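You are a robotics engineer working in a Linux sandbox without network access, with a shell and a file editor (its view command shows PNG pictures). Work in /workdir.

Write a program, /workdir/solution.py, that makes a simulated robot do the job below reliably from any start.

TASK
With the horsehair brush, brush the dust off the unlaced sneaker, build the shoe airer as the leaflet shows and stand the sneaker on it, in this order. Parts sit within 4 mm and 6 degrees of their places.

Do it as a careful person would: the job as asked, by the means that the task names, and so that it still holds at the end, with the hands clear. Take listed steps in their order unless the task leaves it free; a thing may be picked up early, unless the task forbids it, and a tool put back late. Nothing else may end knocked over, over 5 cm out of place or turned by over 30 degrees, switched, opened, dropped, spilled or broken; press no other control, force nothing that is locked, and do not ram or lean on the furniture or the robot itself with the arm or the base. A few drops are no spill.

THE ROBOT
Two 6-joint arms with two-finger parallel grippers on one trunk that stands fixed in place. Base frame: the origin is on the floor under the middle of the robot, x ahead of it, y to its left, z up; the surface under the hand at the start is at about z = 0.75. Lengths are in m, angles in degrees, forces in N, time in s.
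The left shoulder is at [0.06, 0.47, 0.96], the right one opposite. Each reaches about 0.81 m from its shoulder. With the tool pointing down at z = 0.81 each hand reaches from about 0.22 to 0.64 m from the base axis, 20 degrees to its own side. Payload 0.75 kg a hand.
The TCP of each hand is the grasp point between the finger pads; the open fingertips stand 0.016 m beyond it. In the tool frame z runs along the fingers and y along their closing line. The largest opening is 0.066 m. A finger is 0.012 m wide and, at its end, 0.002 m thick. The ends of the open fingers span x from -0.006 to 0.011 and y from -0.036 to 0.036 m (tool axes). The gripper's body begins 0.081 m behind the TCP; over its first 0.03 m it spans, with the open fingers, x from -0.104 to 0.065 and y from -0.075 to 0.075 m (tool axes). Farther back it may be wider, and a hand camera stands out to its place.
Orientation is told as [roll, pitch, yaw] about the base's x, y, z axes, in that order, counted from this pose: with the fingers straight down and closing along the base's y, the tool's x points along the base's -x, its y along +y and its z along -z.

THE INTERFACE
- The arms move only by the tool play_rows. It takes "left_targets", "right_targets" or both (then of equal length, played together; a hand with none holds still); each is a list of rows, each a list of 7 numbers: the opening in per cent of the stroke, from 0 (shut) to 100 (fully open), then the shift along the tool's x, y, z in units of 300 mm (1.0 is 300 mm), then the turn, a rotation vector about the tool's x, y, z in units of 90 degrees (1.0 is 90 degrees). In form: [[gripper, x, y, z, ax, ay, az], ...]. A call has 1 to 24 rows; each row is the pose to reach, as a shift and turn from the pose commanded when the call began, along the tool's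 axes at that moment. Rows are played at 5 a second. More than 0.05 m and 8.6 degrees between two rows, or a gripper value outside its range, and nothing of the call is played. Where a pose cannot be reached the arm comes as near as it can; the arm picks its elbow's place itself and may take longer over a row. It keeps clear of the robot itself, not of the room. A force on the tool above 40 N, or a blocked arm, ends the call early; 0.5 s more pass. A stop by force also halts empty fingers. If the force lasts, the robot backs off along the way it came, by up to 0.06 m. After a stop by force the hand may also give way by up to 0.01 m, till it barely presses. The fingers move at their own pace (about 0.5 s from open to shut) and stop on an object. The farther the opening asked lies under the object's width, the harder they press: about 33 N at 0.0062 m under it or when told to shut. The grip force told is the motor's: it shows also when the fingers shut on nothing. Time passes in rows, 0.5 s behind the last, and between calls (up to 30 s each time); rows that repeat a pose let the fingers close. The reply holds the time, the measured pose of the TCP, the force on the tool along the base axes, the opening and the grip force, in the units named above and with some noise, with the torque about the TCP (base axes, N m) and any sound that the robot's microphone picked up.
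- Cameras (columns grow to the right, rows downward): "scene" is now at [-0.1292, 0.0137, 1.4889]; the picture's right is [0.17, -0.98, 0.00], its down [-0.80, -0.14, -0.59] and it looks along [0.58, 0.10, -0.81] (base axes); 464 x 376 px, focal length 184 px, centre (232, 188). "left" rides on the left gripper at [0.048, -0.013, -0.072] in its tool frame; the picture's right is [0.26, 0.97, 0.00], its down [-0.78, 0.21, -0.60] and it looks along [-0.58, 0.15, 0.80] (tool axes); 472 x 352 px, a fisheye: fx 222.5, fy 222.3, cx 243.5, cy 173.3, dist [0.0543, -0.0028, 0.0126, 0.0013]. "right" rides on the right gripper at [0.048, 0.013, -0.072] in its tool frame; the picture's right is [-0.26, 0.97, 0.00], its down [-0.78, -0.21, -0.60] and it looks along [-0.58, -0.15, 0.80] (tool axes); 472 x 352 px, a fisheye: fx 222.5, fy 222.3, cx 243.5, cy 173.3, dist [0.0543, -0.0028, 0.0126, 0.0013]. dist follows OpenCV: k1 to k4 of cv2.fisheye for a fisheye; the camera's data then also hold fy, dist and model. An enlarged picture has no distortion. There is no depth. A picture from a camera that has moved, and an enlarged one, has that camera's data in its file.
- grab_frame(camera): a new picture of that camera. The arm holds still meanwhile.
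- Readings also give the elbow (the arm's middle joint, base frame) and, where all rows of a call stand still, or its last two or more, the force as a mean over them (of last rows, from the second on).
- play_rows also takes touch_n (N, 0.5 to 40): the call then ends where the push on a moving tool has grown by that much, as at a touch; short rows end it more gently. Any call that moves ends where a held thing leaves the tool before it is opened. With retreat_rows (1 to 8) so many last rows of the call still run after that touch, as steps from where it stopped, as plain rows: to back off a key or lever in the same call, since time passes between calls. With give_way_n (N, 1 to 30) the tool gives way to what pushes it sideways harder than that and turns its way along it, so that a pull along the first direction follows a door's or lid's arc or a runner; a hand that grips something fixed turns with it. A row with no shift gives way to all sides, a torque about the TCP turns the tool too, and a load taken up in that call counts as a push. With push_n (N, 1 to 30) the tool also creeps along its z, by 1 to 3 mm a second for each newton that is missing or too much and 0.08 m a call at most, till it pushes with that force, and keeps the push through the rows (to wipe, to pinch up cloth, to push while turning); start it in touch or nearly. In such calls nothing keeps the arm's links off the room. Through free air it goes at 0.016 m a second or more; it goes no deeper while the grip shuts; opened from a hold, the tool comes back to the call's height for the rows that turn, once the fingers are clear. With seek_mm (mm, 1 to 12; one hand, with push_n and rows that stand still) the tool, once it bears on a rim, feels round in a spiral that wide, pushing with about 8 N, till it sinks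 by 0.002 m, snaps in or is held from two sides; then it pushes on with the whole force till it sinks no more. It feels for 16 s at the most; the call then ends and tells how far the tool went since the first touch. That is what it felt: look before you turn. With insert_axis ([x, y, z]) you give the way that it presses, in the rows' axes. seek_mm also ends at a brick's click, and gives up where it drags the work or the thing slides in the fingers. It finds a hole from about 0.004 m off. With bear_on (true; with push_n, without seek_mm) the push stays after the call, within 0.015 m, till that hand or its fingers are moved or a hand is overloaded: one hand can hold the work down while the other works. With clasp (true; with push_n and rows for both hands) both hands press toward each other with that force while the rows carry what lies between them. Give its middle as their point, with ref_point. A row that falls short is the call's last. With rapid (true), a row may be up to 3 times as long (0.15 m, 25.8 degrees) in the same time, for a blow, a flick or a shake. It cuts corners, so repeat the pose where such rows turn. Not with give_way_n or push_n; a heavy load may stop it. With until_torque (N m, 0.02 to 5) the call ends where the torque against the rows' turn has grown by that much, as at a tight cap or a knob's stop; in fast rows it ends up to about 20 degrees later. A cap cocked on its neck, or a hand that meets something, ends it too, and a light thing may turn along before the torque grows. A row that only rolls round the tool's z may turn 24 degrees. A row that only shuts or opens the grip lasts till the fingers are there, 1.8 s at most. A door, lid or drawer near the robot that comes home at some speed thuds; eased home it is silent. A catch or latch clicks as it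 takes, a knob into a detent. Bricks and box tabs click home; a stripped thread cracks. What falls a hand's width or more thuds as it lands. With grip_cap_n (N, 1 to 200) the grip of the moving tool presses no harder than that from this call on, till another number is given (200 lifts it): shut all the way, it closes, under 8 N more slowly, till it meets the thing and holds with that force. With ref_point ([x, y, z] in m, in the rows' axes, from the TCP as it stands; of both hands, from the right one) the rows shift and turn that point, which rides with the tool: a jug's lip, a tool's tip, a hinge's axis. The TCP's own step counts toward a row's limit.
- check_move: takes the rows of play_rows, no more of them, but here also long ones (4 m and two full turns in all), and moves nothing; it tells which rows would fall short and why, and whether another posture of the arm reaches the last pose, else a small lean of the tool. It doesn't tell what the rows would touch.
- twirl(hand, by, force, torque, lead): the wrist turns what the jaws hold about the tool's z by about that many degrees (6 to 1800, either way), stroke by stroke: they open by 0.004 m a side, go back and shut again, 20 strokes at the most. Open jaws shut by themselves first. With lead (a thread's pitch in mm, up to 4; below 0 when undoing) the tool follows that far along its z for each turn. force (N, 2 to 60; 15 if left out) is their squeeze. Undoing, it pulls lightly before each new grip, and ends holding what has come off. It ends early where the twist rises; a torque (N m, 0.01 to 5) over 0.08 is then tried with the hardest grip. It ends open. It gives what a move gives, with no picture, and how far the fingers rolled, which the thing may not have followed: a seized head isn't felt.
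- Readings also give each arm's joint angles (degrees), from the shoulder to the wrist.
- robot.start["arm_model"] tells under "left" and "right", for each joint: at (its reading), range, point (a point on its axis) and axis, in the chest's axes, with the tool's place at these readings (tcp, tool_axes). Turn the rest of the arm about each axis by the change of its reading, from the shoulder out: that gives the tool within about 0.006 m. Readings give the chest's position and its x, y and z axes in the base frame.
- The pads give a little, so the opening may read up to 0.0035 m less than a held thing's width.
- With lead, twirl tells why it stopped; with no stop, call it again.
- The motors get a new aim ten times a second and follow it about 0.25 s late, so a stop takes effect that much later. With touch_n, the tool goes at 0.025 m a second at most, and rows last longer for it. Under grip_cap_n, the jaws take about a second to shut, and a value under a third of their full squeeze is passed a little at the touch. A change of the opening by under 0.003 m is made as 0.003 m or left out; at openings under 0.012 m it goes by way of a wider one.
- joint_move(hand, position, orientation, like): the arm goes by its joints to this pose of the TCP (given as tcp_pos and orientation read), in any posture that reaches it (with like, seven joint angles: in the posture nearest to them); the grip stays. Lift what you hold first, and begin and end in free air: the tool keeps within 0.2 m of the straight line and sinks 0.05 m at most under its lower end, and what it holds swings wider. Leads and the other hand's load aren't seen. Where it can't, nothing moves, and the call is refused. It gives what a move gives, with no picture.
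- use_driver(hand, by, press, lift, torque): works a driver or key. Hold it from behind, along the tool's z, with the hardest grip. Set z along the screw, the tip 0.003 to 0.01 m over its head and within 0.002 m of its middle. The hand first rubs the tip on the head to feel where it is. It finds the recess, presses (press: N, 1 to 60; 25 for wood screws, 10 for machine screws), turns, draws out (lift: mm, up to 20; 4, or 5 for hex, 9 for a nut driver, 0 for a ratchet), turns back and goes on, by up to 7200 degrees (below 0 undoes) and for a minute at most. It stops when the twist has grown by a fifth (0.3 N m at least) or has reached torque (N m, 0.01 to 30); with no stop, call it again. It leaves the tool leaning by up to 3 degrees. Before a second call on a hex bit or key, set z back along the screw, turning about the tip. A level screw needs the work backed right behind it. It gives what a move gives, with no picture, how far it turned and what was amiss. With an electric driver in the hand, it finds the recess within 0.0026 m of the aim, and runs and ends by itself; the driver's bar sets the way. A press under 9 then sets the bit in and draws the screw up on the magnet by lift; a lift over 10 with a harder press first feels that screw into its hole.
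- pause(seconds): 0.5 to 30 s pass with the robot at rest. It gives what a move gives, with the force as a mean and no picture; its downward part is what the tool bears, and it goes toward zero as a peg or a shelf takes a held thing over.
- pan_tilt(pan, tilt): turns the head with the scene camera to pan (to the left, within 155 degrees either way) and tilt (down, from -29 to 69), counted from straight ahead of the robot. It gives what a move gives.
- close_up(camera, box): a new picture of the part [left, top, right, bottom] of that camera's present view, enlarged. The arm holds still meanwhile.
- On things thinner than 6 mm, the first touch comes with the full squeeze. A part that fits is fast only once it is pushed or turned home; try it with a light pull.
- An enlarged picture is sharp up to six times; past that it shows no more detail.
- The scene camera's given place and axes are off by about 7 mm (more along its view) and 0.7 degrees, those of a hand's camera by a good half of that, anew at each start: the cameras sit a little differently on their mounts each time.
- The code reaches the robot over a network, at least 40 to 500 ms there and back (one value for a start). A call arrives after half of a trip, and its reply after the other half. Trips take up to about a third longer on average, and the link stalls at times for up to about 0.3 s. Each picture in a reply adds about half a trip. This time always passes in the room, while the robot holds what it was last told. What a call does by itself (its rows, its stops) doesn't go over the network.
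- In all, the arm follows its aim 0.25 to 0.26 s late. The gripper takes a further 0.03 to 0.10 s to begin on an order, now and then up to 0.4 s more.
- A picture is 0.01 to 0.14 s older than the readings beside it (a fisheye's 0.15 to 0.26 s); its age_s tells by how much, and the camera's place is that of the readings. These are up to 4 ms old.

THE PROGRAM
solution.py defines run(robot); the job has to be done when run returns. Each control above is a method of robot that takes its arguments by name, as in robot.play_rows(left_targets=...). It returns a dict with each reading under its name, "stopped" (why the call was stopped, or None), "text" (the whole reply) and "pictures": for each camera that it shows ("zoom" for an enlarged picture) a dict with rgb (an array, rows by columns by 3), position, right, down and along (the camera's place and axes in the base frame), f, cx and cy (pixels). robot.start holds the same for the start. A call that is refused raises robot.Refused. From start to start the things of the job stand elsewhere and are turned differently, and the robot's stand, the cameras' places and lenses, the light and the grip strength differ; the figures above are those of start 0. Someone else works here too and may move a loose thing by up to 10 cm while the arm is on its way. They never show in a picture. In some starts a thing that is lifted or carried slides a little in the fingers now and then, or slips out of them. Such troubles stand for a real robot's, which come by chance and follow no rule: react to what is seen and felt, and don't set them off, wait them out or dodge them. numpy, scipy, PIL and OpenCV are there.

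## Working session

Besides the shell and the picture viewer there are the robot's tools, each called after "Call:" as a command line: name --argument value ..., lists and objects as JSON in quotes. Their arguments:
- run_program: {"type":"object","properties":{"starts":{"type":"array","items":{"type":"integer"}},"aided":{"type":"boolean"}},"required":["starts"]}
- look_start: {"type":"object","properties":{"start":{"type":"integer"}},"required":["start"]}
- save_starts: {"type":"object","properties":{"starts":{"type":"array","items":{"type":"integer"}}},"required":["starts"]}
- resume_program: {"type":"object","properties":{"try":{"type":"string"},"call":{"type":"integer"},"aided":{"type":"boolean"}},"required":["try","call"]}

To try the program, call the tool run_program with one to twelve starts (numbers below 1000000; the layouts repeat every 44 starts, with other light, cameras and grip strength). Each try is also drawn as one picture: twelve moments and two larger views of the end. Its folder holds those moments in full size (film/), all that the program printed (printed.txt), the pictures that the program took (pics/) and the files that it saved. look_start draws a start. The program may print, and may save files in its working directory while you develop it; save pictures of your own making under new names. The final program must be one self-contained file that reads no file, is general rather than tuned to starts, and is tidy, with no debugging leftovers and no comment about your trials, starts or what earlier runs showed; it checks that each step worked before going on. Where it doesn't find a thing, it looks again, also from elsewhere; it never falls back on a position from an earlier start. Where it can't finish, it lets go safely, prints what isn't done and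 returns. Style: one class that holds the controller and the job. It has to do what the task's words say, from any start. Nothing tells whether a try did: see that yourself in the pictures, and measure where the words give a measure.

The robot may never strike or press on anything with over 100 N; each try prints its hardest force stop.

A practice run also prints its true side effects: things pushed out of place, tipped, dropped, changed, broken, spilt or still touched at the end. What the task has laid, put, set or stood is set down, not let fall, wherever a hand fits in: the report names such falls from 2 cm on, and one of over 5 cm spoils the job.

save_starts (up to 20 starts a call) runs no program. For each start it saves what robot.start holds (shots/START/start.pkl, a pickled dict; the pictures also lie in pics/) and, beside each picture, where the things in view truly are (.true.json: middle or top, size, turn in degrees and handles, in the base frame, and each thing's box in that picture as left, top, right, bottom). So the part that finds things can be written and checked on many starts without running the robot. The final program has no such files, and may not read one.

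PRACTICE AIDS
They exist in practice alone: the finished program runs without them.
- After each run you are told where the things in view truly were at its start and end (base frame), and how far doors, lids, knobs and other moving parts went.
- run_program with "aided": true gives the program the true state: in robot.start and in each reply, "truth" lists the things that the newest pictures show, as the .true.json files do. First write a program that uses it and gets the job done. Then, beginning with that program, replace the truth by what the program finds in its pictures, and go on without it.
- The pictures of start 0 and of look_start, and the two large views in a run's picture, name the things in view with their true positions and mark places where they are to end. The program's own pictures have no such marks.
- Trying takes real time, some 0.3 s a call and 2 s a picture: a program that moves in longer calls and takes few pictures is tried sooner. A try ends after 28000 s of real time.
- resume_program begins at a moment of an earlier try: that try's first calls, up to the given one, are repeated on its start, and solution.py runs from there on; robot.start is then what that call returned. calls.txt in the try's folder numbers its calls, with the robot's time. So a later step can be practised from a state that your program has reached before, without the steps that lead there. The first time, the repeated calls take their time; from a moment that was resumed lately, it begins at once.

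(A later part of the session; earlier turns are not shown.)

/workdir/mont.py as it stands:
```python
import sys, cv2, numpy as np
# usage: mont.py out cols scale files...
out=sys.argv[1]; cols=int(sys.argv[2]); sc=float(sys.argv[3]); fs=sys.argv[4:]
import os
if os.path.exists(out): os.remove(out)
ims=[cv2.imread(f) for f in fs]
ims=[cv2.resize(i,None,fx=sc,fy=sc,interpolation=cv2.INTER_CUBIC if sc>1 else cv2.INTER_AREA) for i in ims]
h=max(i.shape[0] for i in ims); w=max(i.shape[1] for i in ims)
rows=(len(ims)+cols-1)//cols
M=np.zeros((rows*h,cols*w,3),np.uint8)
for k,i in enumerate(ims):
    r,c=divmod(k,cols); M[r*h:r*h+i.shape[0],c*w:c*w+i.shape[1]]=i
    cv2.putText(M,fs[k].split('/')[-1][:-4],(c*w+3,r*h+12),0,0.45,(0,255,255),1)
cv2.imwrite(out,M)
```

Call:
run_program --starts '[61,107,97,100]' --aided true

```text
start 61: the program ran to its end; ended at 1993 s after 933 calls; force stops 0; side effects: none; picture: runs/030_start61/film.png
truly, at the start (base frame, m): horsehair brush middle [0.587, -0.017, 0.771], turned -86.0 degrees; unlaced sneaker middle [0.651, 0.27, 0.814], turned 89.0 degrees; notched airer side middle [0.365, 0.36, 0.794], turned -90.0 degrees; notched airer side middle [0.465, 0.36, 0.794], turned -90.0 degrees; heel stop middle [0.415, -0.3, 0.777], turned -90.0 degrees; airer slat middle [0.415, -0.257, 0.763], turned -90.0 degrees; airer slat middle [0.415, -0.214, 0.763], turned -90.0 degrees; airer slat middle [0.415, -0.171, 0.763], turned -90.0 degrees; airer slat middle [0.415, -0.128, 0.763], turned -90.0 degrees; airer slat middle [0.415, -0.085, 0.763], turned -90.0 degrees; airer foot middle [0.415, 0.085, 0.765], turned -90.0 degrees; airer parts board middle [0.415, 0.085, 0.759], turned -90.0 degrees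; shoe stacker middle [0.691, -0.195, 0.824], turned -92.0 degrees; laced sneaker middle [0.682, -0.193, 0.805], turned 6.0 degrees; leaflet middle [0.41, -0.54, 0.883], turned -90.0 degrees
truly, at the end (base frame, m): horsehair brush middle [0.578, 0.001, 0.771], turned -85.0 degrees; unlaced sneaker middle [0.42, 0.057, 0.894], turned -90.0 degrees; notched airer side middle [0.358, 0.086, 0.798], turned -90.0 degrees; notched airer side middle [0.474, 0.086, 0.798], turned -90.0 degrees; heel stop middle [0.418, 0.196, 0.816], turned -90.0 degrees; airer slat middle [0.414, -0.024, 0.833], turned -90.0 degrees; airer slat middle [0.417, 0.02, 0.827], turned -90.0 degrees; airer slat middle [0.416, 0.063, 0.821], turned -90.0 degrees; airer slat middle [0.417, 0.107, 0.814], turned -90.0 degrees; airer slat middle [0.416, 0.152, 0.808], turned -90.0 degrees; leaflet middle [0.41, -0.54, 0.883], turned -90.0 degrees; small spray bottle middle [0.605, -0.51, 0.862], turned 10.0 degrees
truly, parts that move: small spray bottle trigger turns from 0 (shut) to 20 (open) degrees: -0 at the start, -0 to -0 on the way, -0 at the end
done 1992.8

start 107: the program ran to its end; ended at 2039 s after 924 calls; force stops 1, the hardest at 40 N; side effects: none; picture: runs/030_start107/film.png
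truly, at the start (base frame, m): horsehair brush middle [0.602, -0.083, 0.771], turned 86.0 degrees; unlaced sneaker middle [0.628, 0.183, 0.814], turned -85.0 degrees; notched airer side middle [0.365, 0.31, 0.794], turned -90.0 degrees; notched airer side middle [0.465, 0.31, 0.794], turned -90.0 degrees; heel stop middle [0.415, -0.35, 0.777], turned -90.0 degrees; airer slat middle [0.415, -0.307, 0.763], turned -90.0 degrees; airer slat middle [0.415, -0.264, 0.763], turned -90.0 degrees; airer slat middle [0.415, -0.221, 0.763], turned -90.0 degrees; airer slat middle [0.415, -0.178, 0.763], turned -90.0 degrees; airer slat middle [0.415, -0.135, 0.763], turned -90.0 degrees; airer foot middle [0.415, 0.035, 0.765], turned -90.0 degrees; airer parts board middle [0.415, 0.035, 0.759], turned -90.0 degrees; shoe stacker middle [0.691, -0.245, 0.824], turned -92.0 degrees; laced sneaker middle [0.682, -0.243, 0.805], turned 6.0 degrees; small spray bottle trigger middle [0.575, -0.565, 0.93], turned to -0.0 degrees (shut 0.0, open 20.0); leaflet middle [0.41, -0.59, 0.883], turned -90.0 degrees
truly, at the end (base frame, m): horsehair brush middle [0.593, -0.105, 0.771], turned 87.0 degrees; unlaced sneaker middle [0.419, 0.008, 0.894], turned -90.0 degrees; notched airer side middle [0.358, 0.034, 0.798], turned -90.0 degrees; notched airer side middle [0.474, 0.034, 0.798], turned -90.0 degrees; heel stop middle [0.415, 0.144, 0.816], turned -90.0 degrees; airer slat middle [0.414, -0.075, 0.833], turned -90.0 degrees; airer slat middle [0.416, -0.032, 0.827], turned -90.0 degrees; airer slat middle [0.416, 0.012, 0.821], turned -90.0 degrees; airer slat middle [0.416, 0.056, 0.814], turned -90.0 degrees; airer slat middle [0.417, 0.1, 0.808], turned -90.0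 degrees; leaflet middle [0.41, -0.59, 0.883], turned -90.0 degrees; small spray bottle middle [0.605, -0.56, 0.862], turned 10.0 degrees
truly, parts that move: small spray bottle trigger turns from 0 (shut) to 20 (open) degrees: -0 at the start, -0 to -0 on the way, -0 at the end
solution.py:1764: RuntimeWarning: All-NaN slice encountered
  log('CLEAN',s.patches.index(patch),'gain %.3f'%patch.gain,(np.nanmedian(d,1)*1000).round(),np.isfinite(d).sum(1),'holds',*[mmdeg(gap(np.eye(4),a.hold.at)).round() for a in s.arms],'t=%.0f'%s.clock())
done 2038.9

start 97: the program ran to its end; ended at 1834 s after 933 calls; force stops 0; side effects: none; picture: runs/030_start97/film.png
truly, at the start (base frame, m): horsehair brush middle [0.51, -0.096, 0.771], turned -81.0 degrees; unlaced sneaker middle [0.538, 0.137, 0.814], turned 101.0 degrees; notched airer side middle [0.265, 0.31, 0.794], turned -90.0 degrees; notched airer side middle [0.365, 0.31, 0.794], turned -90.0 degrees; heel stop middle [0.315, -0.35, 0.777], turned -90.0 degrees; airer slat middle [0.315, -0.307, 0.763], turned -90.0 degrees; airer slat middle [0.315, -0.264, 0.763], turned -90.0 degrees; airer slat middle [0.416, -0.206, 0.763], turned -5.0 degrees; airer slat middle [0.315, -0.178, 0.763], turned -90.0 degrees; airer slat middle [0.315, -0.135, 0.763], turned -90.0 degrees; airer foot middle [0.315, 0.035, 0.765], turned -90.0 degrees; shoe stacker middle [0.591, -0.245, 0.824], turned -92.0 degrees; airer parts board middle [0.315, 0.035, 0.759], turned -90.0 degrees; laced sneaker middle [0.582, -0.243, 0.805], turned 6.0 degrees; tin lid middle [0.53, -0.435, 0.767], turned -80.0 degrees; polish tin middle [0.53, -0.435, 0.759], turned -80.0 degrees
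truly, at the end (base frame, m): horsehair brush middle [0.505, -0.096, 0.771], turned -77.0 degrees; unlaced sneaker middle [0.317, 0.008, 0.894], turned -90.0 degrees; notched airer side middle [0.258, 0.034, 0.798], turned -90.0 degrees; notched airer side middle [0.374, 0.034, 0.798], turned -90.0 degrees; heel stop middle [0.316, 0.144, 0.816], turned -90.0 degrees; airer slat middle [0.315, -0.076, 0.833], turned -90.0 degrees; airer slat middle [0.316, -0.032, 0.827], turned -91.0 degrees; airer slat middle [0.317, 0.012, 0.821], turned -91.0 degrees; airer slat middle [0.319, 0.056, 0.814], turned -90.0 degrees; airer slat middle [0.316, 0.1, 0.808], turned -90.0 degrees; leaflet middle [0.31, -0.59, 0.883], turned -90.0 degrees; small spray bottle middle [0.505, -0.56, 0.862], turned 10.0 degrees; tin lid middle [0.53, -0.435, 0.767], turned -80.0 degrees; shoe dryer switch middle [0.599, -0.735, 0.845], turned to -8.0 degrees (shut -8.0, open 8.0)
truly, parts that move: small spray bottle trigger turns from 0 (shut) to 20 (open) degrees: -0 at the start, -0 to -0 on the way, -0 at the end; shoe dryer switch turns from -8 (shut) to 8 (open) degrees: -8 at the start, -8 to -8 on the way, -8 at the end
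done 1833.9

start 100: the program ran to its end; ended at 1408 s after 689 calls; force stops 0; side effects: none; picture: runs/030_start100/film.png
truly, at the start (base frame, m): horsehair brush middle [0.505, 0.12, 0.771], turned -106.0 degrees; unlaced sneaker middle [0.533, 0.345, 0.814], turned 97.0 degrees; notched airer side middle [0.265, 0.46, 0.794], turned -90.0 degrees; notched airer side middle [0.365, 0.46, 0.794], turned -90.0 degrees; heel stop middle [0.315, -0.2, 0.777], turned -90.0 degrees; airer slat middle [0.315, -0.157, 0.763], turned -90.0 degrees; airer slat middle [0.315, -0.114, 0.763], turned -90.0 degrees; airer slat middle [0.315, -0.071, 0.763], turned -90.0 degrees; airer slat middle [0.315, -0.028, 0.763], turned -90.0 degrees; airer slat middle [0.315, 0.015, 0.763], turned -90.0 degrees; shoe stacker middle [0.591, -0.095, 0.824], turned -92.0 degrees; airer foot middle [0.315, 0.185, 0.765], turned -90.0 degrees; airer parts board middle [0.315, 0.185, 0.759], turned -90.0 degrees; laced sneaker middle [0.582, -0.093, 0.805], turned 6.0 degrees; tin lid middle [0.53, -0.285, 0.767], turned -80.0 degrees; microfibre cloth middle [0.67, 0.053, 0.762], its own corners [[0.602, -0.001, 0.757], [0.682, 0.115, 0.768], [0.786, 0.076, 0.752], [0.646, 0.141, 0.768]], 44% lying open
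truly, at the end (base frame, m): horsehair brush middle [0.507, 0.119, 0.771], turned -107.0 degrees; unlaced sneaker middle [0.508, 0.407, 0.814], turned -90.0 degrees; notched airer side middle [0.265, 0.46, 0.794], turned -90.0 degrees; notched airer side middle [0.365, 0.46, 0.794], turned -90.0 degrees; heel stop middle [0.315, -0.2, 0.777], turned -90.0 degrees; airer slat middle [0.315, -0.157, 0.763], turned -90.0 degrees; airer slat middle [0.315, -0.114, 0.763], turned -90.0 degrees; airer slat middle [0.315, -0.071, 0.763], turned -90.0 degrees; airer slat middle [0.315, -0.028, 0.763], turned -90.0 degrees; airer slat middle [0.315, 0.015, 0.763], turned -90.0 degrees; small spray bottle trigger middle [0.475, -0.415, 0.93], turned to -0.0 degrees (shut 0.0, open 20.0); airer parts board middle [0.315, 0.185, 0.759], turned -90.0 degrees; airer foot middle [0.315, 0.185, 0.765], turned -90.0 degrees; leaflet middle [0.31, -0.44, 0.883], turned -90.0 degrees; shoelace middle [0.643, 0.634, 0.752]; small spray bottle middle [0.505, -0.41, 0.862], turned 10.0 degrees
truly, parts that move: small spray bottle trigger turns from 0 (shut) to 20 (open) degrees: -0 at the start, -0 to -0 on the way, -0 at the end; shoe dryer switch turns from -8 (shut) to 8 (open) degrees: -8 at the start, -8 to -8 on the way, -8 at the end
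too many troubles
```

```bash
cd /workdir; for r in 61 107 97 100; do echo == $r; grep -E "TROUBLE|STOP|RECOVER|CLEAN|FIND" runs/030_start$r/dev.txt | cut -c1-210; done
```

```text
== 61
#17 FIND slat
#18 FIND heel stop
#19 FIND brush
#20 FIND sneaker
#98 CLEAN 0 gain 0.023 [24. -1.] [64 64] holds [ 2. -0. -1. -5. -3. -3.] [ 2. -0. -1.  3. -6.  1.] t=197
#112 CLEAN 1 gain 0.051 [51.] [64] holds [ 2. -0.  0. -3. -3. -2.] [ 2. -1. -1.  3. -6.  1.] t=234
#124 CLEAN 2 gain 0.037 [37.] [64] holds [ 1.  0.  0. -3. -3. -2.] [ 3. -1. -1.  1. -9.  1.] t=267
#138 CLEAN 3 gain 0.027 [27.] [64] holds [ 1.  0.  0. -2. -3. -2.] [ 4. -0. -1. -0. -9.  1.] t=301
#150 CLEAN 4 gain 0.029 [29.] [64] holds [ 1.  0. -1. -4. -3. -2.] [  4.  -0.  -1.   0. -10.   1.] t=328
#162 CLEAN 5 gain 0.041 [41.] [18] holds [ 1.  0. -2. -3. -2. -2.] [  4.  -0.  -1.  -0. -10.   0.] t=359
#175 CLEAN 6 gain 0.036 [36.] [38] holds [ 2.  0. -2. -3. -2. -2.] [  5.  -0.  -1.  -0. -10.   0.] t=396
#190 CLEAN 7 gain 0.052 [52.] [46] holds [ 2.  0. -2. -3. -2. -2.] [  5.  -0.  -1.  -1. -10.   0.] t=428
#205 CLEAN 8 gain 0.037 [37.] [41] holds [ 2.  0. -1. -2. -2. -2.] [  5.  -0.  -1.  -0. -10.   0.] t=464
#218 CLEAN 9 gain 0.030 [30.] [60] holds [ 1.  0. -2. -3. -2. -2.] [  5.   0.  -1.  -1. -10.  -0.] t=494
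#230 CLEAN 10 gain 0.052 [52.] [64] holds [ 1.  0. -2. -3. -2. -2.] [  5.   0.  -2.  -0. -11.  -0.] t=524
#243 CLEAN 11 gain 0.047 [47.] [59] holds [ 1.  0. -2. -4. -1. -2.] [  5.   0.  -1.  -0. -10.  -0.] t=555
#255 CLEAN 12 gain 0.032 [32.] [64] holds [ 1.  0. -2. -3. -1. -2.] [  6.   0.  -1.  -1. -12.  -0.] t=584
#267 CLEAN 13 gain 0.029 [29.] [64] holds [ 0.  0. -1. -5.  1. -0.] [  6.   0.  -2.  -1. -13.  -0.] t=610
#279 CLEAN 14 gain 0.032 [32.] [64] holds [ 2.  0. -2. -3.  2. -1.] [  6.   0.  -2.  -1. -13.  -0.] t=636
#291 CLEAN 15 gain 0.035 [35.] [64] holds [ 0.  0. -2. -3.  6. -0.] [  6.   0.  -2.  -1. -13.  -0.] t=664
#323 CLEAN 16 gain 0.047 [47.] [64] holds [-1. -0.  2. -1.  1.  1.] [  8.   0.   0.  -2. -20.   0.] t=743
#348 CLEAN 17 gain 0.019 [20. -1.] [20 19] holds [-0. -0.  2.  0.  0.  1.] [ 10.   0.   1.  -2. -21.  -1.] t=811
#371 CLEAN 18 gain 0.025 [25.  0.] [34 34] holds [ 1. -0.  1.  0.  2.  1.] [ 11.   0.   1.  -1. -21.  -1.] t=877
#386 CLEAN 19 gain 0.039 [39.] [53] holds [ 0. -0.  0.  1.  1.  1.] [ 10.   0.   2.  -1. -21.  -1.] t=916
#419 CLEAN 20 gain 0.046 [21. 25.  0.] [40 38 38] holds [-0. -0. -0.  2.  3.  1.] [ 13.   0.   3.  -1. -24.  -1.] t=1014
#443 CLEAN 21 gain 0.016 [14.  2.] [13 14] holds [-0. -0. -3.  2.  4.  2.] [ 13.   0.   4.  -1. -27.  -1.] t=1082
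#443 TROUBLE RuntimeError('the brush or the sneaker has turned in the fingers') clean<clean<brush_sneaker t=1082
#443 RECOVER
#513 CLEAN 22 gain 0.033 [33.] [43] holds [-2. -1. -3. -1.  4.  1.] [ 2. -0. -2.  2.  0. -0.] t=1198
#534 CLEAN 23 gain 0.017 [18. -1.] [39 36] holds [-3. -0. -2. -1.  1.  1.] [ 2. -0. -2.  2. -0. -0.] t=1251
#546 CLEAN 24 gain 0.034 [34.] [64] holds [-4. -1. -2. -2.  1.  1.] [ 2. -0. -2.  2. -1. -0.] t=1280
#558 CLEAN 25 gain 0.036 [36.] [64] holds [-5. -1. -2. -1.  4.  1.] [ 2. -0. -2.  2. -1. -0.] t=1308
#588 CLEAN 26 gain 0.018 [21. 18. -0.] [5 6 6] holds [-5. -1. -2. -1.  6.  2.] [ 2. -0. -2.  2. -1. -0.] t=1394
#600 CLEAN 27 gain 0.027 [27.] [64] holds [-5. -1. -2. -2.  7.  2.] [ 3. -0. -2.  2. -3. -0.] t=1425
#824 TROUBLE RuntimeError('the slat has shifted in the fingers') watch_load<watch_load<put<put<carry<bring<install<build_airer t=1818
#824 RECOVER
== 107
#17 FIND slat
#18 FIND heel stop
#19 FIND brush
#20 FIND sneaker
#69 TROUBLE RuntimeError('the sneaker is not where it was') watch<pick<pick<carry<bring<brush_sneaker t=133
#69 RECOVER
#94 FIND sneaker
#116 STOP stopped in row 4 (left hand): the force on the tool passed its limit at 40 N (the readings are from after the stop); the commanded pose is now the mea
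#116 TROUBLE RuntimeError('the left hand was stopped') play<drive<travel<clean<clean<brush_sneaker t=205
#116 RECOVER
#185 CLEAN 0 gain 0.032 [32.] [64] holds [ 0.  0. -3. -1.  1. -2.] [-1.  0. -4.  0. -1. -1.] t=322
#197 CLEAN 1 gain 0.053 [53.] [64] holds [ 1.  0. -3. -2.  0. -2.] [-1.  0. -4.  0. -1. -1.] t=355
#209 CLEAN 2 gain 0.035 [35.] [64] holds [-0.  0. -4. -2.  0. -1.] [-1.  0. -4.  0. -1. -1.] t=389
#221 CLEAN 3 gain 0.030 [30.] [64] holds [ 0. -0. -4. -2.  1. -1.] [-0.  1. -4.  0. -1. -1.] t=420
#242 CLEAN 4 gain 0.023 [24. -1.] [64 64] holds [ 1. -0. -5. -2.  1. -1.] [-0.  1. -4. -0. -1. -1.] t=480
#254 CLEAN 5 gain 0.030 [30.] [31] holds [ 1. -0. -5. -2.  1. -1.] [-0.  0. -4.  0. -1. -0.] t=512
#269 CLEAN 6 gain 0.043 [43.] [32] holds [ 1. -0. -5. -1.  1. -1.] [ 0.  0. -4.  0. -1. -0.] t=551
#284 CLEAN 7 gain 0.047 [47.] [42] holds [ 1. -0. -5. -2.  1. -1.] [ 0.  1. -4.  1. -1. -1.] t=588
#297 CLEAN 8 gain 0.055 [55.] [39] holds [ 1.  0. -5. -1.  1. -1.] [ 0.  1. -4.  0. -1. -0.] t=624
#312 CLEAN 9 gain 0.031 [31.] [56] holds [ 0. -0. -5. -2.  1. -1.] [ 1.  1. -4.  0. -1. -0.] t=662
#325 CLEAN 10 gain 0.048 [48.] [64] holds [ 0. -0. -5. -1.  1. -1.] [ 1.  0. -4.  0. -2. -0.] t=696
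#338 CLEAN 11 gain 0.040 [40.] [57] holds [-0. -0. -5. -4.  3.  0.] [ 1.  0. -4.  0. -1. -0.] t=732
#350 CLEAN 12 gain 0.035 [35.] [64] holds [ 0. -0. -6. -3.  4. -1.] [ 1.  0. -4.  0. -2. -0.] t=764
#362 CLEAN 13 gain 0.027 [27.] [64] holds [-0. -0. -5. -3.  8.  1.] [ 1.  0. -4.  0. -1. -0.] t=792
#392 CLEAN 14 gain 0.015 [ 5. -1. 11.] [53 48 48] holds [-3. -0. -6. -6. 21.  3.] [ 1.  0. -4.  0. -2. -0.] t=869
#404 CLEAN 15 gain 0.041 [41.] [64] holds [-3. -0. -6. -5. 21.  3.] [ 2.  0. -4.  0. -2. -0.] t=899
#453 CLEAN 16 gain 0.008 [12. -3. -1.] [14 15 14] holds [-2. -1. -1.  0.  3.  1.] [ 1.  0. -4. -0. -2. -0.] t=1023
#483 CLEAN 17 gain 0.000 [nan nan nan] [0 0 0] holds [-2. -1. -3.  0.  3.  1.] [ 1.  0. -4. -0. -3. -0.] t=1103
#506 CLEAN 18 gain 0.021 [24. -3.] [30 30] holds [-1. -1. -3.  0.  3.  1.] [ 1.  0. -4. -1. -3. -0.] t=1164
#519 CLEAN 19 gain 0.037 [37.] [46] holds [-1. -1. -2.  0.  3.  1.] [ 1.  0. -4. -0. -3. -0.] t=1198
#552 CLEAN 20 gain 0.000 [nan nan nan] [0 0 0] holds [-2. -1. -4.  1.  6.  1.] [ 1.  0. -4. -1. -3. -0.] t=1290
#565 CLEAN 21 gain 0.034 [34.] [21] holds [-2. -1. -4. -1.  5.  2.] [ 1.  0. -4. -1. -3. -0.] t=1322
#577 CLEAN 22 gain 0.033 [33.] [15] holds [-1. -1. -4.  1.  7.  0.] [ 1.  0. -4. -1. -3. -0.] t=1350
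#601 CLEAN 23 gain 0.013 [13. -0.] [12 14] holds [-3. -1. -2.  4.  8. -0.] [ 2.  0. -4. -1. -4. -0.] t=1414
#613 CLEAN 24 gain 0.029 [29.] [9] holds [-1.  0. -1.  2. 15.  1.] [ 1.  0. -4. -1. -4. -0.] t=1447
#625 CLEAN 25 gain 0.037 [37.] [64] holds [-2. -0. -0.  3. 18. -1.] [ 1.  0. -4. -1. -4. -0.] t=1474
#655 CLEAN 26 gain 0.000 [51. -7.  7.] [2 4 4] holds [ 2. -1.  0.  3. 25. -2.] [-0.  1. -4. -1.  9. -0.] t=1560
#667 CLEAN 27 gain 0.042 [42.] [64] holds [ 0. -1. -0.  6. 25. -4.] [-1.  1. -4. -1.  9. -1.] t=1593
== 97
#17 FIND slat
#18 FIND heel stop
#19 FIND brush
#20 FIND sneaker
#98 CLEAN 0 gain 0.022 [22.  0.] [64 64] holds [-3.  1.  9. -3. 21.  0.] [-2. -0. -2. -0. -2.  0.] t=198
#110 CLEAN 1 gain 0.051 [51.] [64] holds [-0.  1.  4. -4. 21.  0.] [-2. -0. -3.  0. -1.  0.] t=238
#122 CLEAN 2 gain 0.035 [35.] [64] holds [-1.  0.  3. -3. 20.  1.] [-1. -0. -3. -0. -1.  0.] t=269
#152 CLEAN 3 gain 0.029 [15. 14. -0.] [64 64 64] holds [-2.  0.  3. -3. 20.  1.] [-0. -0. -2.  3. -9.  1.] t=352
#164 CLEAN 4 gain 0.031 [31.] [64] holds [-2.  0.  4. -4. 21.  2.] [  1.  -0.  -1.   4. -14.   1.] t=384
#176 CLEAN 5 gain 0.029 [29.] [43] holds [ 0.  0.  4. -3. 21.  2.] [  2.  -0.  -1.   4. -18.   1.] t=414
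#190 CLEAN 6 gain 0.032 [32.] [34] holds [ 0.  0.  3. -3. 21.  2.] [  2.  -0.  -2.   4. -18.   1.] t=447
#205 CLEAN 7 gain 0.045 [45.] [44] holds [ 0.  0.  4. -3. 21.  2.] [  2.  -0.  -1.   5. -18.   1.] t=478
#218 CLEAN 8 gain 0.057 [57.] [37] holds [ 0.  1.  4. -3. 21.  2.] [  3.  -0.  -1.   6. -22.   1.] t=509
#231 CLEAN 9 gain 0.026 [26.] [61] holds [-0.  1.  5. -3. 21.  2.] [  3.  -0.  -0.   6. -23.   1.] t=538
#243 CLEAN 10 gain 0.048 [48.] [64] holds [-0.  1.  5. -3. 21.  3.] [  3.  -0.  -1.   6. -23.   1.] t=562
#256 CLEAN 11 gain 0.035 [35.] [60] holds [ -1.   0.   6. -10.  24.   6.] [  5.   0.  -1.   6. -29.   1.] t=592
#256 TROUBLE RuntimeError('the brush or the sneaker has turned in the fingers') clean<clean<brush_sneaker t=592
#256 RECOVER
#312 STOP stopped in row 6 (left hand): the held thing left the tool; the commanded pose is now the measured one
#312 TROUBLE RuntimeError('the left hand was stopped') play<drive<travel<clean<clean<brush_sneaker t=670
#312 RECOVER
#347 FIND sneaker
#369 CLEAN 16 gain 0.043 [43.] [64] holds [-6. -0. -2. -2.  5.  0.] [ -4.   0.  22.   2. -11.  -1.] t=774
#381 CLEAN 17 gain 0.028 [28.] [18] holds [-6. -0. -3. -1.  5.  0.] [ -5.  -0.  21.   5. -18.   0.] t=803
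#408 CLEAN 18 gain 0.021 [21. -0.] [39 38] holds [-8. -0. -3. -2.  5.  1.] [ -5.  -0.  21.   5. -19.   0.] t=866
#423 CLEAN 19 gain 0.029 [29.] [60] holds [-7. -1. -3. -2.  5.  1.] [ -5.  -1.  21.   5. -19.   0.] t=900
#437 CLEAN 20 gain 0.045 [45.] [44] holds [-8. -1. -4. -2.  6.  1.] [ -5.  -1.  21.   6. -19.   1.] t=931
#451 CLEAN 21 gain 0.026 [26.] [21] holds [-10.  -1.  -6.  -1.   6.   1.] [ -4.  -1.  21.   3. -15.   0.] t=972
#463 CLEAN 22 gain 0.033 [33.] [55] holds [-11.  -2.  -7.  -1.   6.   1.] [ -4.  -1.  21.   4. -14.   0.] t=999
#486 CLEAN 23 gain 0.017 [12.  5.] [43 37] holds [-11.  -2.  -7.   1.   9.  -2.] [-2.  0. 23.  2. -0.  0.] t=1053
#498 CLEAN 24 gain 0.031 [31.] [22] holds [-12.  -2.  -7.  -1.   9.   1.] [-2. -0. 23.  0. -6.  0.] t=1080
#510 CLEAN 25 gain 0.035 [35.] [64] holds [-12.  -2.  -6.  -0.  12.  -2.] [-2. -0. 23. -0. -8.  0.] t=1107
#540 CLEAN 26 gain 0.000 [42.  0.  0.] [2 2 2] holds [-13.  -2.  -5.  -0.  15.  -2.] [ -4.  -0.  21.   4. -25.   1.] t=1177
#552 CLEAN 27 gain 0.042 [42.] [64] holds [-13.  -2.  -4.  -1.  15.  -2.] [ -4.  -0.  20.   4. -31.   1.] t=1204
#571 TROUBLE RuntimeError('the brush or the sneaker has turned in the fingers') clean<clean<brush_sneaker t=1236
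#571 RECOVER
#638 CLEAN 12 gain 0.036 [36.] [64] holds [-0.  0. -1. -5.  0. -0.] [-2.  1.  3.  4. -0.  0.] t=1335
#650 CLEAN 13 gain 0.029 [29.] [64] holds [-1. -0. -0. -3.  4.  1.] [-2.  1.  3.  4. -0.  0.] t=1360
#662 CLEAN 14 gain 0.031 [31.] [64] holds [ 1. -0. -1. -2.  6.  0.] [-1.  0.  3.  3. -6.  1.] t=1388
#674 CLEAN 15 gain 0.036 [36.] [64] holds [ 1. -0. -2. -3.  8.  0.] [-0.  0.  2.  1. -9.  0.] t=1414
== 100
#17 FIND slat
#18 FIND heel stop
#19 FIND brush
#20 FIND sneaker
#39 TROUBLE RuntimeError('the brush is not where it was') watch<pick<pick<carry<bring<brush_sneaker t=74
#39 RECOVER
#106 CLEAN 0 gain 0.036 [36.] [39] holds [ 1. -0. -6. -3. -0. -1.] [-1. -0. -1.  3.  0.  0.] t=177
#118 CLEAN 1 gain 0.052 [52.] [63] holds [ 0. -0. -5. -2. -0. -1.] [ 0. -0.  0.  2. -1.  1.] t=216
#130 CLEAN 2 gain 0.039 [39.] [64] holds [-2. -0. -6. -2.  1. -0.] [ 1. -0.  0.  3. -1.  1.] t=245
#142 CLEAN 3 gain 0.034 [34.] [63] holds [ 0.  0. -4. -2.  0. -0.] [ 0. -1.  0.  2. -1.  1.] t=275
#154 CLEAN 4 gain 0.026 [26.] [64] holds [-3. -0. -6. -3.  0. -1.] [ 1. -1.  0.  2. -0.  1.] t=302
#166 CLEAN 5 gain 0.039 [39.] [24] holds [-2.  0. -5. -3.  0. -1.] [ 2. -1.  1.  2. -4.  2.] t=332
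#180 CLEAN 6 gain 0.039 [39.] [31] holds [ 0.  0. -7. -2. -0. -1.] [ 2. -1.  1.  3. -2.  2.] t=364
#194 CLEAN 7 gain 0.037 [37.] [26] holds [ 2.  0. -6. -2.  1. -1.] [ 2. -1.  1.  3. -2.  1.] t=394
#209 CLEAN 8 gain 0.055 [55.] [33] holds [-0.  0. -7. -2.  0. -1.] [ 2. -1.  1.  3. -3.  1.] t=429
#222 CLEAN 9 gain 0.031 [31.] [55] holds [-0.  0. -7. -3.  0. -1.] [ 2. -1.  0.  3. -3.  1.] t=458
#234 CLEAN 10 gain 0.039 [39.] [64] holds [ 0.  0. -7. -3.  1. -2.] [ 2. -1.  1.  3. -3.  1.] t=485
#247 CLEAN 11 gain 0.038 [38.] [61] holds [-0.  0. -8. -6.  2. -1.] [ 3. -1.  1.  3. -3.  1.] t=515
#259 CLEAN 12 gain 0.030 [30.] [64] holds [ 1. -0. -9. -6.  2. -1.] [ 3. -0.  0.  3. -3.  1.] t=540
#271 CLEAN 13 gain 0.029 [29.] [64] holds [-0. -0. -8. -3.  5. -0.] [ 2. -0.  1.  3. -3.  1.] t=566
#283 CLEAN 14 gain 0.028 [28.] [64] holds [-2.  0. -7. -2.  6. -1.] [ 2. -0.  1.  3. -4.  1.] t=592
#295 CLEAN 15 gain 0.040 [40.] [64] holds [-2.  0. -8. -3.  7. -0.] [ 2. -0.  1.  3. -3.  1.] t=618
#327 CLEAN 16 gain 0.045 [45.] [64] holds [-4.  0.  2. -3.  2.  2.] [ 2. -0.  1.  2. -3.  1.] t=689
#339 CLEAN 17 gain 0.036 [36.] [19] holds [-4.  0.  2. -4.  1.  1.] [ 2. -0.  1.  2. -4.  1.] t=716
#365 CLEAN 18 gain 0.023 [23. -0.] [36 38] holds [-1. -0. -2. -3.  2.  2.] [ 2. -0.  1.  0. -3.  1.] t=776
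#380 CLEAN 19 gain 0.032 [32.] [59] holds [-2. -0. -1. -4.  1.  1.] [ 2. -1.  1.  1. -4.  1.] t=810
#394 CLEAN 20 gain 0.046 [46.] [40] holds [-2. -0. -2. -3.  1.  2.] [ 2. -1.  0.  2. -4.  1.] t=840
#429 CLEAN 21 gain 0.009 [ 7.  4. -2.] [21 22 24] holds [-3. -0. -3. -2.  3.  2.] [ 2. -1.  1.  1. -2.  1.] t=930
#441 CLEAN 22 gain 0.032 [32.] [63] holds [-3. -0. -3. -2.  3.  2.] [ 2. -1.  1.  2. -2.  1.] t=958
#464 TROUBLE RuntimeError('the sneaker has shifted in the fingers') watch_load<watch_load<hues<hues<clean<clean<brush_sneaker t=1008
#464 RECOVER
#533 CLEAN 23 gain 0.019 [0.] [41] holds [-5. -0. -0. -1.  3.  2.] [1. 0. 0. 5. 4. 0.] t=1118
#545 CLEAN 24 gain 0.033 [33.] [36] holds [-4. -0. -2. -2.  3.  2.] [1. 0. 1. 6. 5. 0.] t=1142
#557 CLEAN 25 gain 0.034 [34.] [64] holds [-6. -0. -1. -1.  8.  1.] [0. 0. 0. 6. 4. 0.] t=1167
#587 CLEAN 26 gain -0.011 [ 20.  22. -11.] [2 3 6] holds [-8. -0.  1. -2. 13.  2.] [1. 0. 1. 5. 5. 1.] t=1241
#608 CLEAN 27 gain 0.041 [14. 27.] [64 64] holds [-8. -0. -0. -0. 18. -1.] [ 1. -0.  0.  5.  5.  1.] t=1290
#657 TROUBLE RuntimeError('the side is not where it was') watch<pick<pick<carry<bring<install<build_airer t=1379
#657 RECOVER
#673 TROUBLE RuntimeError('the side is not where it was') watch<pick<pick<carry<bring<install<build_airer t=1394
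#673 RECOVER
#689 TROUBLE RuntimeError('the side is not where it was') watch<pick<pick<carry<bring<install<build_airer t=1408
```

```bash
cd /workdir && grep -nE "^#(6[0-9][0-9]) " runs/030_start100/dev.txt | sed -n '8,200p' | cut -c1-230 | tail -62; ls runs/030_start100 | grep -E "m06(5|7|8)"
```

```text
322:#625   off place [ 0.6 -1.5 10.2 -0.5 -0.  -0.5] F [1 4 1]
323:#628  m brush OK 143/143 847/933 s1.00 (318 125 761.0 y89.9) TRUE(2 -60 783 y-90 t3) err(-1.1 0.2 -1.2) tool[-0.1 -0.4 -2.1  0.   0.1  0. ] [ 0.4  0.1 -0.4 -0.   0.8  0.3] foot[ 0.1  0.1  0.   0.   0.  -0. ] 0.3s
324:#628   off place [ 0.6 -1.   1.  -0.3 -1.2 -0.2] F [1 3 7]
325:#632  m brush OK 130/134 s0.94 (320 125 760.0 y90.5) TRUE(3 -59 781 y-90 t0) err(-0.5 -0.4 -0.2)  brush[2.4 0.6 0.  0.  0.  0.5] 0.1s
326:#632 RELEASED brush off [ 0.6 -2.4  0.   0.   0.   0.5] misplaced [0.7 2.9 0. ] TRUE(3 -59 781 y-90 t0) err(-0.5 -0.4 -0.2) t=1343
327:#632 PICK brush left cost 1.7 grasp [  8.   0.  36.   0.  -0. 180.] lean 0 t=1343
328:#634  m brush OK 81/85 s0.91 (320 126 760.0 y90.5) TRUE(3 -59 781 y-90 t0) err(-0.5 0.4 -0.2) tool[-1.6 -2.2  1.2  0.1  0.5  0.3] brush[ 0.   0.8  0.   0.  -0.  -0.1] 0.1s
329:#636  m brush OK 83/88 s0.85 (320 126 760.1 y90.5) TRUE(3 -59 781 y-90 t0) err(-0.4 0.3 -0.1) tool[-0.7 -0.1 -4.3  0.1  0.   0. ] brush[ 0.1 -0.1  0.  -0.   0.   0.1] 0.2s
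330:#639  picked w=39.1
331:#639 PUT brush left (191 -65 -5.9 y73.0)
332:#642  m brush OK 159/169 s0.88 (510 116 789.5 y72.6) TRUE(192 -67 810 y-107 t1) err(0.6 -0.4 0.3) tool[-0.6 -0.4 -2.9 -0.4 -0.  -0.1] [-2.7  0.  -1.  -0.2 -0.7  0.4] 0.2s
333:#642   off place [-2.2 -2.8 39.5 -1.   1.3 -0.5] F [0 1 1]
334:#645  m brush OK 166/178 s0.89 (506 120 760.7 y73.0) TRUE(189 -64 782 y-107 t1) err(0.4 -0.7 -0.5) tool[ 0.  -0.1 -0.4 -0.5  0.5  0.1] [-0.1 -0.1  0.1  0.1  0.1  0.2] 0.2s
335:#645   off place [-0.1  1.8 10.6  0.9  0.3 -0.1] F [-11   7   0]
336:#648  m brush OK 167/182 s0.88 (509 118 750.3 y73.1) TRUE(192 -66 771 y-107 t0) err(-0.2 -0.2 0.1) tool[-0.5  0.2 -1.1  0.5 -0.1 -0. ] [ 0.2  0.  -0.6  0.6 -0.9  0. ] 0.2s
337:#648   off place [-0.9 -1.3  0.2  0.2  0.4  0. ] F [ 6 -4  9]
338:#653  m brush OK 120/129 s0.84 (510 118 750.1 y73.3) TRUE(192 -66 771 y-107 t0) err(0.3 -0.1 -0.1)  brush[ 1.5 -1.   0.   0.   0.   0.2] 0.1s
339:#653 RELEASED brush off [-0.5 -1.7  0.   0.  -0.   0.2] misplaced [0.6 1.9 0. ] TRUE(192 -66 771 y-107 t0) err(0.3 -0.1 -0.1) t=1373
340:#653 CHECKPOINT build_airer
341:#654  m foot OK 823/847 s0.95 (317 184 756.0 y0.1)   foot[ 0.  -0.1  0.   0.   0.   0. ] 0.1s
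342:#655  m side OK 114/137 s0.77 (367 459 756.0 y0.1) TRUE(50 275 794 y-90 t0) err(-0.1 0.2 0.9)  side[ 0. -0.  0.  0.  0. -0.] 0.2s
343:#655 PICK side left cost 1.2 grasp [ -0.  -4.  52.   0.   0. -90.] lean 0 t=1373
344:#657  m side BAD 70/96 s0.20 (367 459 756.0 y0.1) TRUE(50 275 794 y-90 t0) err(-0.1 0.2 0.9) tool[0. 0. 0. 0. 0. 0.] side[0. 0. 0. 0. 0. 0.] 0.2s
345:#657 TROUBLE RuntimeError('the side is not where it was') watch<pick<pick<carry<bring<install<build_airer t=1379
346:#657 CHECKPOINT t3
347:#657 RECOVER
348:#659  m foot OK 817/847 s0.94 (317 184 756.0 y0.1)   foot[ 0. -0.  0.  0.  0. -0.] 0.2s
349:#660  m side OK 117/132 s0.88 (267 459 756.0 y0.0) TRUE(-50 275 794 y-90 t0) err(-0.3 0.1 0.9)  side[ 0.1  0.   0.   0.   0.  -0. ] 0.1s
350:#661  m side OK 115/137 s0.80 (367 459 756.0 y0.1) TRUE(50 275 794 y-90 t0) err(-0.0 0.2 0.9)  side[0. 0. 0. 0. 0. 0.] 0.2s
351:#662  m slat OK 72/72 s1.00 (317 -72 756.0 y0.0) TRUE(0 -256 763 y-90 t0) err(-0.1 0.0 0.4)  slat[-0.1  0.   0.   0.   0.  -0. ] 0.1s
352:#663  m slat OK 72/72 s1.00 (317 -158 756.0 y-0.1) TRUE(0 -342 763 y-90 t0) err(0.1 -0.1 0.4)  slat[ 0. -0.  0.  0.  0.  0.] 0.1s
353:#664  m slat OK 72/72 s1.00 (317 -29 756.0 y0.0) TRUE(0 -213 763 y-90 t0) err(-0.0 -0.0 0.4)  slat[-0. -0.  0.  0.  0.  0.] 0.2s
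354:#665  m slat OK 71/72 s0.92 (317 14 756.0 y-0.1) TRUE(0 -170 763 y-90 t0) err(-0.1 0.0 0.4)  slat[ 0.  0.  0.  0.  0. -0.] 0.1s
355:#666  m slat OK 72/72 s1.00 (317 -115 756.0 y0.0) TRUE(0 -299 763 y-90 t0) err(-0.0 -0.1 0.4)  slat[-0.1  0.   0.   0.   0.   0. ] 0.1s
356:#667  m heel stop OK 73/84 s0.85 (318 -201 756.0 y-0.2) TRUE(0 -385 777 y-90 t0) err(0.3 -0.5 -0.1)  heel stop[-0.  0.  0.  0.  0.  0.] 0.1s
357:#668  m brush OK 120/128 s0.91 (510 118 750.1 y73.2) TRUE(192 -66 771 y-107 t0) err(0.2 0.0 -0.1)  brush[-0.   0.   0.  -0.  -0.  -0.1] 0.1s
358:#669  m sneaker OK 167/300 s0.38 (511 406 750.0 y-90.5) TRUE(193 222 814 y-90 t0) err(0.8 1.1 -1.5)  sneaker[-0.   0.2  0.   0.   0.  -0.1] 0.1s
359:#670  m foot OK 821/847 s0.95 (317 184 756.0 y0.1)   foot[ 0.  0.  0.  0.  0. -0.] 0.1s
360:#671  m side OK 116/137 s0.82 (367 459 756.0 y0.1) TRUE(50 275 794 y-90 t0) err(-0.0 0.3 0.9)  side[0. 0. 0. 0. 0. 0.] 0.1s
361:#671 PICK side left cost 1.1 grasp [ -0.  -7.  52.   8.   8. -90.] lean 0 t=1385
362:#673  m side BAD 90/104 s0.45 (367 459 756.0 y0.1) TRUE(50 275 794 y-90 t0) err(-0.0 0.3 0.9) tool[0. 0. 0. 0. 0. 0.] side[0. 0. 0. 0. 0. 0.] 0.2s
363:#673 TROUBLE RuntimeError('the side is not where it was') watch<pick<pick<carry<bring<install<build_airer t=1394
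364:#673 CHECKPOINT t4
365:#673 RECOVER
366:#675  m foot OK 820/847 s0.94 (317 184 756.0 y0.1)   foot[-0. -0.  0.  0.  0.  0.] 0.1s
367:#676  m side OK 118/132 s0.86 (267 459 756.0 y0.0) TRUE(-50 275 794 y-90 t0) err(-0.3 0.1 0.9)  side[-0.1 -0.   0.   0.   0.   0. ] 0.1s
368:#677  m side OK 115/137 s0.82 (367 459 756.0 y0.1) TRUE(50 275 794 y-90 t0) err(-0.0 0.3 0.9)  side[-0. -0.  0.  0.  0.  0.] 0.2s
369:#678  m slat OK 72/72 s1.00 (317 -72 756.0 y0.0) TRUE(0 -256 763 y-90 t0) err(0.0 0.0 0.4)  slat[ 0.1 -0.   0.   0.   0.   0. ] 0.1s
370:#679  m slat OK 72/72 s1.00 (317 -158 756.0 y-0.0) TRUE(0 -342 763 y-90 t0) err(0.1 -0.1 0.4)  slat[-0.  0.  0.  0.  0.  0.] 0.1s
371:#680  m slat OK 72/72 s1.00 (317 -29 756.0 y-0.0) TRUE(0 -213 763 y-90 t0) err(-0.0 -0.0 0.4)  slat[ 0. -0.  0.  0.  0. -0.] 0.1s
372:#681  m slat OK 71/72 s0.92 (317 14 756.0 y-0.1) TRUE(0 -170 763 y-90 t0) err(-0.1 0.0 0.4)  slat[-0.  0.  0.  0.  0. -0.] 0.1s
373:#682  m slat OK 72/72 s1.00 (317 -115 756.0 y0.0) TRUE(0 -299 763 y-90 t0) err(0.1 -0.1 0.4)  slat[ 0.1 -0.   0.   0.   0.   0. ] 0.1s
374:#683  m heel stop OK 69/84 s0.80 (318 -201 756.0 y-0.2) TRUE(0 -385 777 y-90 t0) err(0.4 -0.5 -0.1)  heel stop[ 0. -0.  0.  0.  0. -0.] 0.1s
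375:#684  m brush OK 120/129 s0.89 (510 118 750.1 y73.4) TRUE(192 -66 771 y-107 t0) err(0.3 0.1 -0.1)  brush[ 0.1  0.1 -0.   0.   0.   0.2] 0.1s
376:#685  m sneaker OK 165/300 s0.37 (511 406 750.0 y-90.4) TRUE(193 222 814 y-90 t0) err(0.9 1.0 -1.5)  sneaker[ 0.1 -0.   0.   0.   0.   0. ] 0.1s
377:#686  m foot OK 817/847 s0.95 (317 184 756.0 y0.1)   foot[-0. -0.  0.  0.  0.  0.] 0.1s
378:#687  m side OK 117/137 s0.84 (367 459 756.0 y0.1) TRUE(50 275 794 y-90 t0) err(-0.0 0.3 0.9)  side[ 0. -0.  0.  0.  0.  0.] 0.2s
379:#687 PICK side left cost 1.6 grasp [ -0. -19.  52.   0.   0. -90.] lean 0 t=1400
380:#689  m side BAD 76/104 s0.43 (367 459 756.0 y0.1) TRUE(50 275 794 y-90 t0) err(-0.0 0.3 0.9) tool[0. 0. 0. 0. 0. 0.] side[0. 0. 0. 0. 0. 0.] 0.2s
381:#689 TROUBLE RuntimeError('the side is not where it was') watch<pick<pick<carry<bring<install<build_airer t=1408
382:#689 CHECKPOINT t5
383:#689 CHECKPOINT end
m0653_214.jpg
m0654_215.jpg
m0655_216.jpg
m0657_217.jpg
m0659_218.jpg
m0670_229.jpg
m0671_230.jpg
m0673_231.jpg
m0675_232.jpg
m0676_233.jpg
m0677_234.jpg
m0678_235.jpg
m0679_236.jpg
m0680_237.jpg
m0681_238.jpg
m0682_239.jpg
m0683_240.jpg
m0684_241.jpg
m0685_242.jpg
m0686_243.jpg
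m0687_244.jpg
m0689_245.jpg
```

```bash
cd /workdir && python3 mont.py tmp/a.png 2 1 runs/030_start100/m0657_217.jpg runs/030_start100/m0673_231.jpg runs/030_start100/m0689_245.jpg runs/030_start100/m0655_216.jpg; grep -E "m side" runs/0{29,30}_start*/dev.txt | grep tool | cut -c1-150 | awk '{print $1,$4,$5,$6,$7}' | column -c 200 | head -70
```

```text
bash: column: command not found
```

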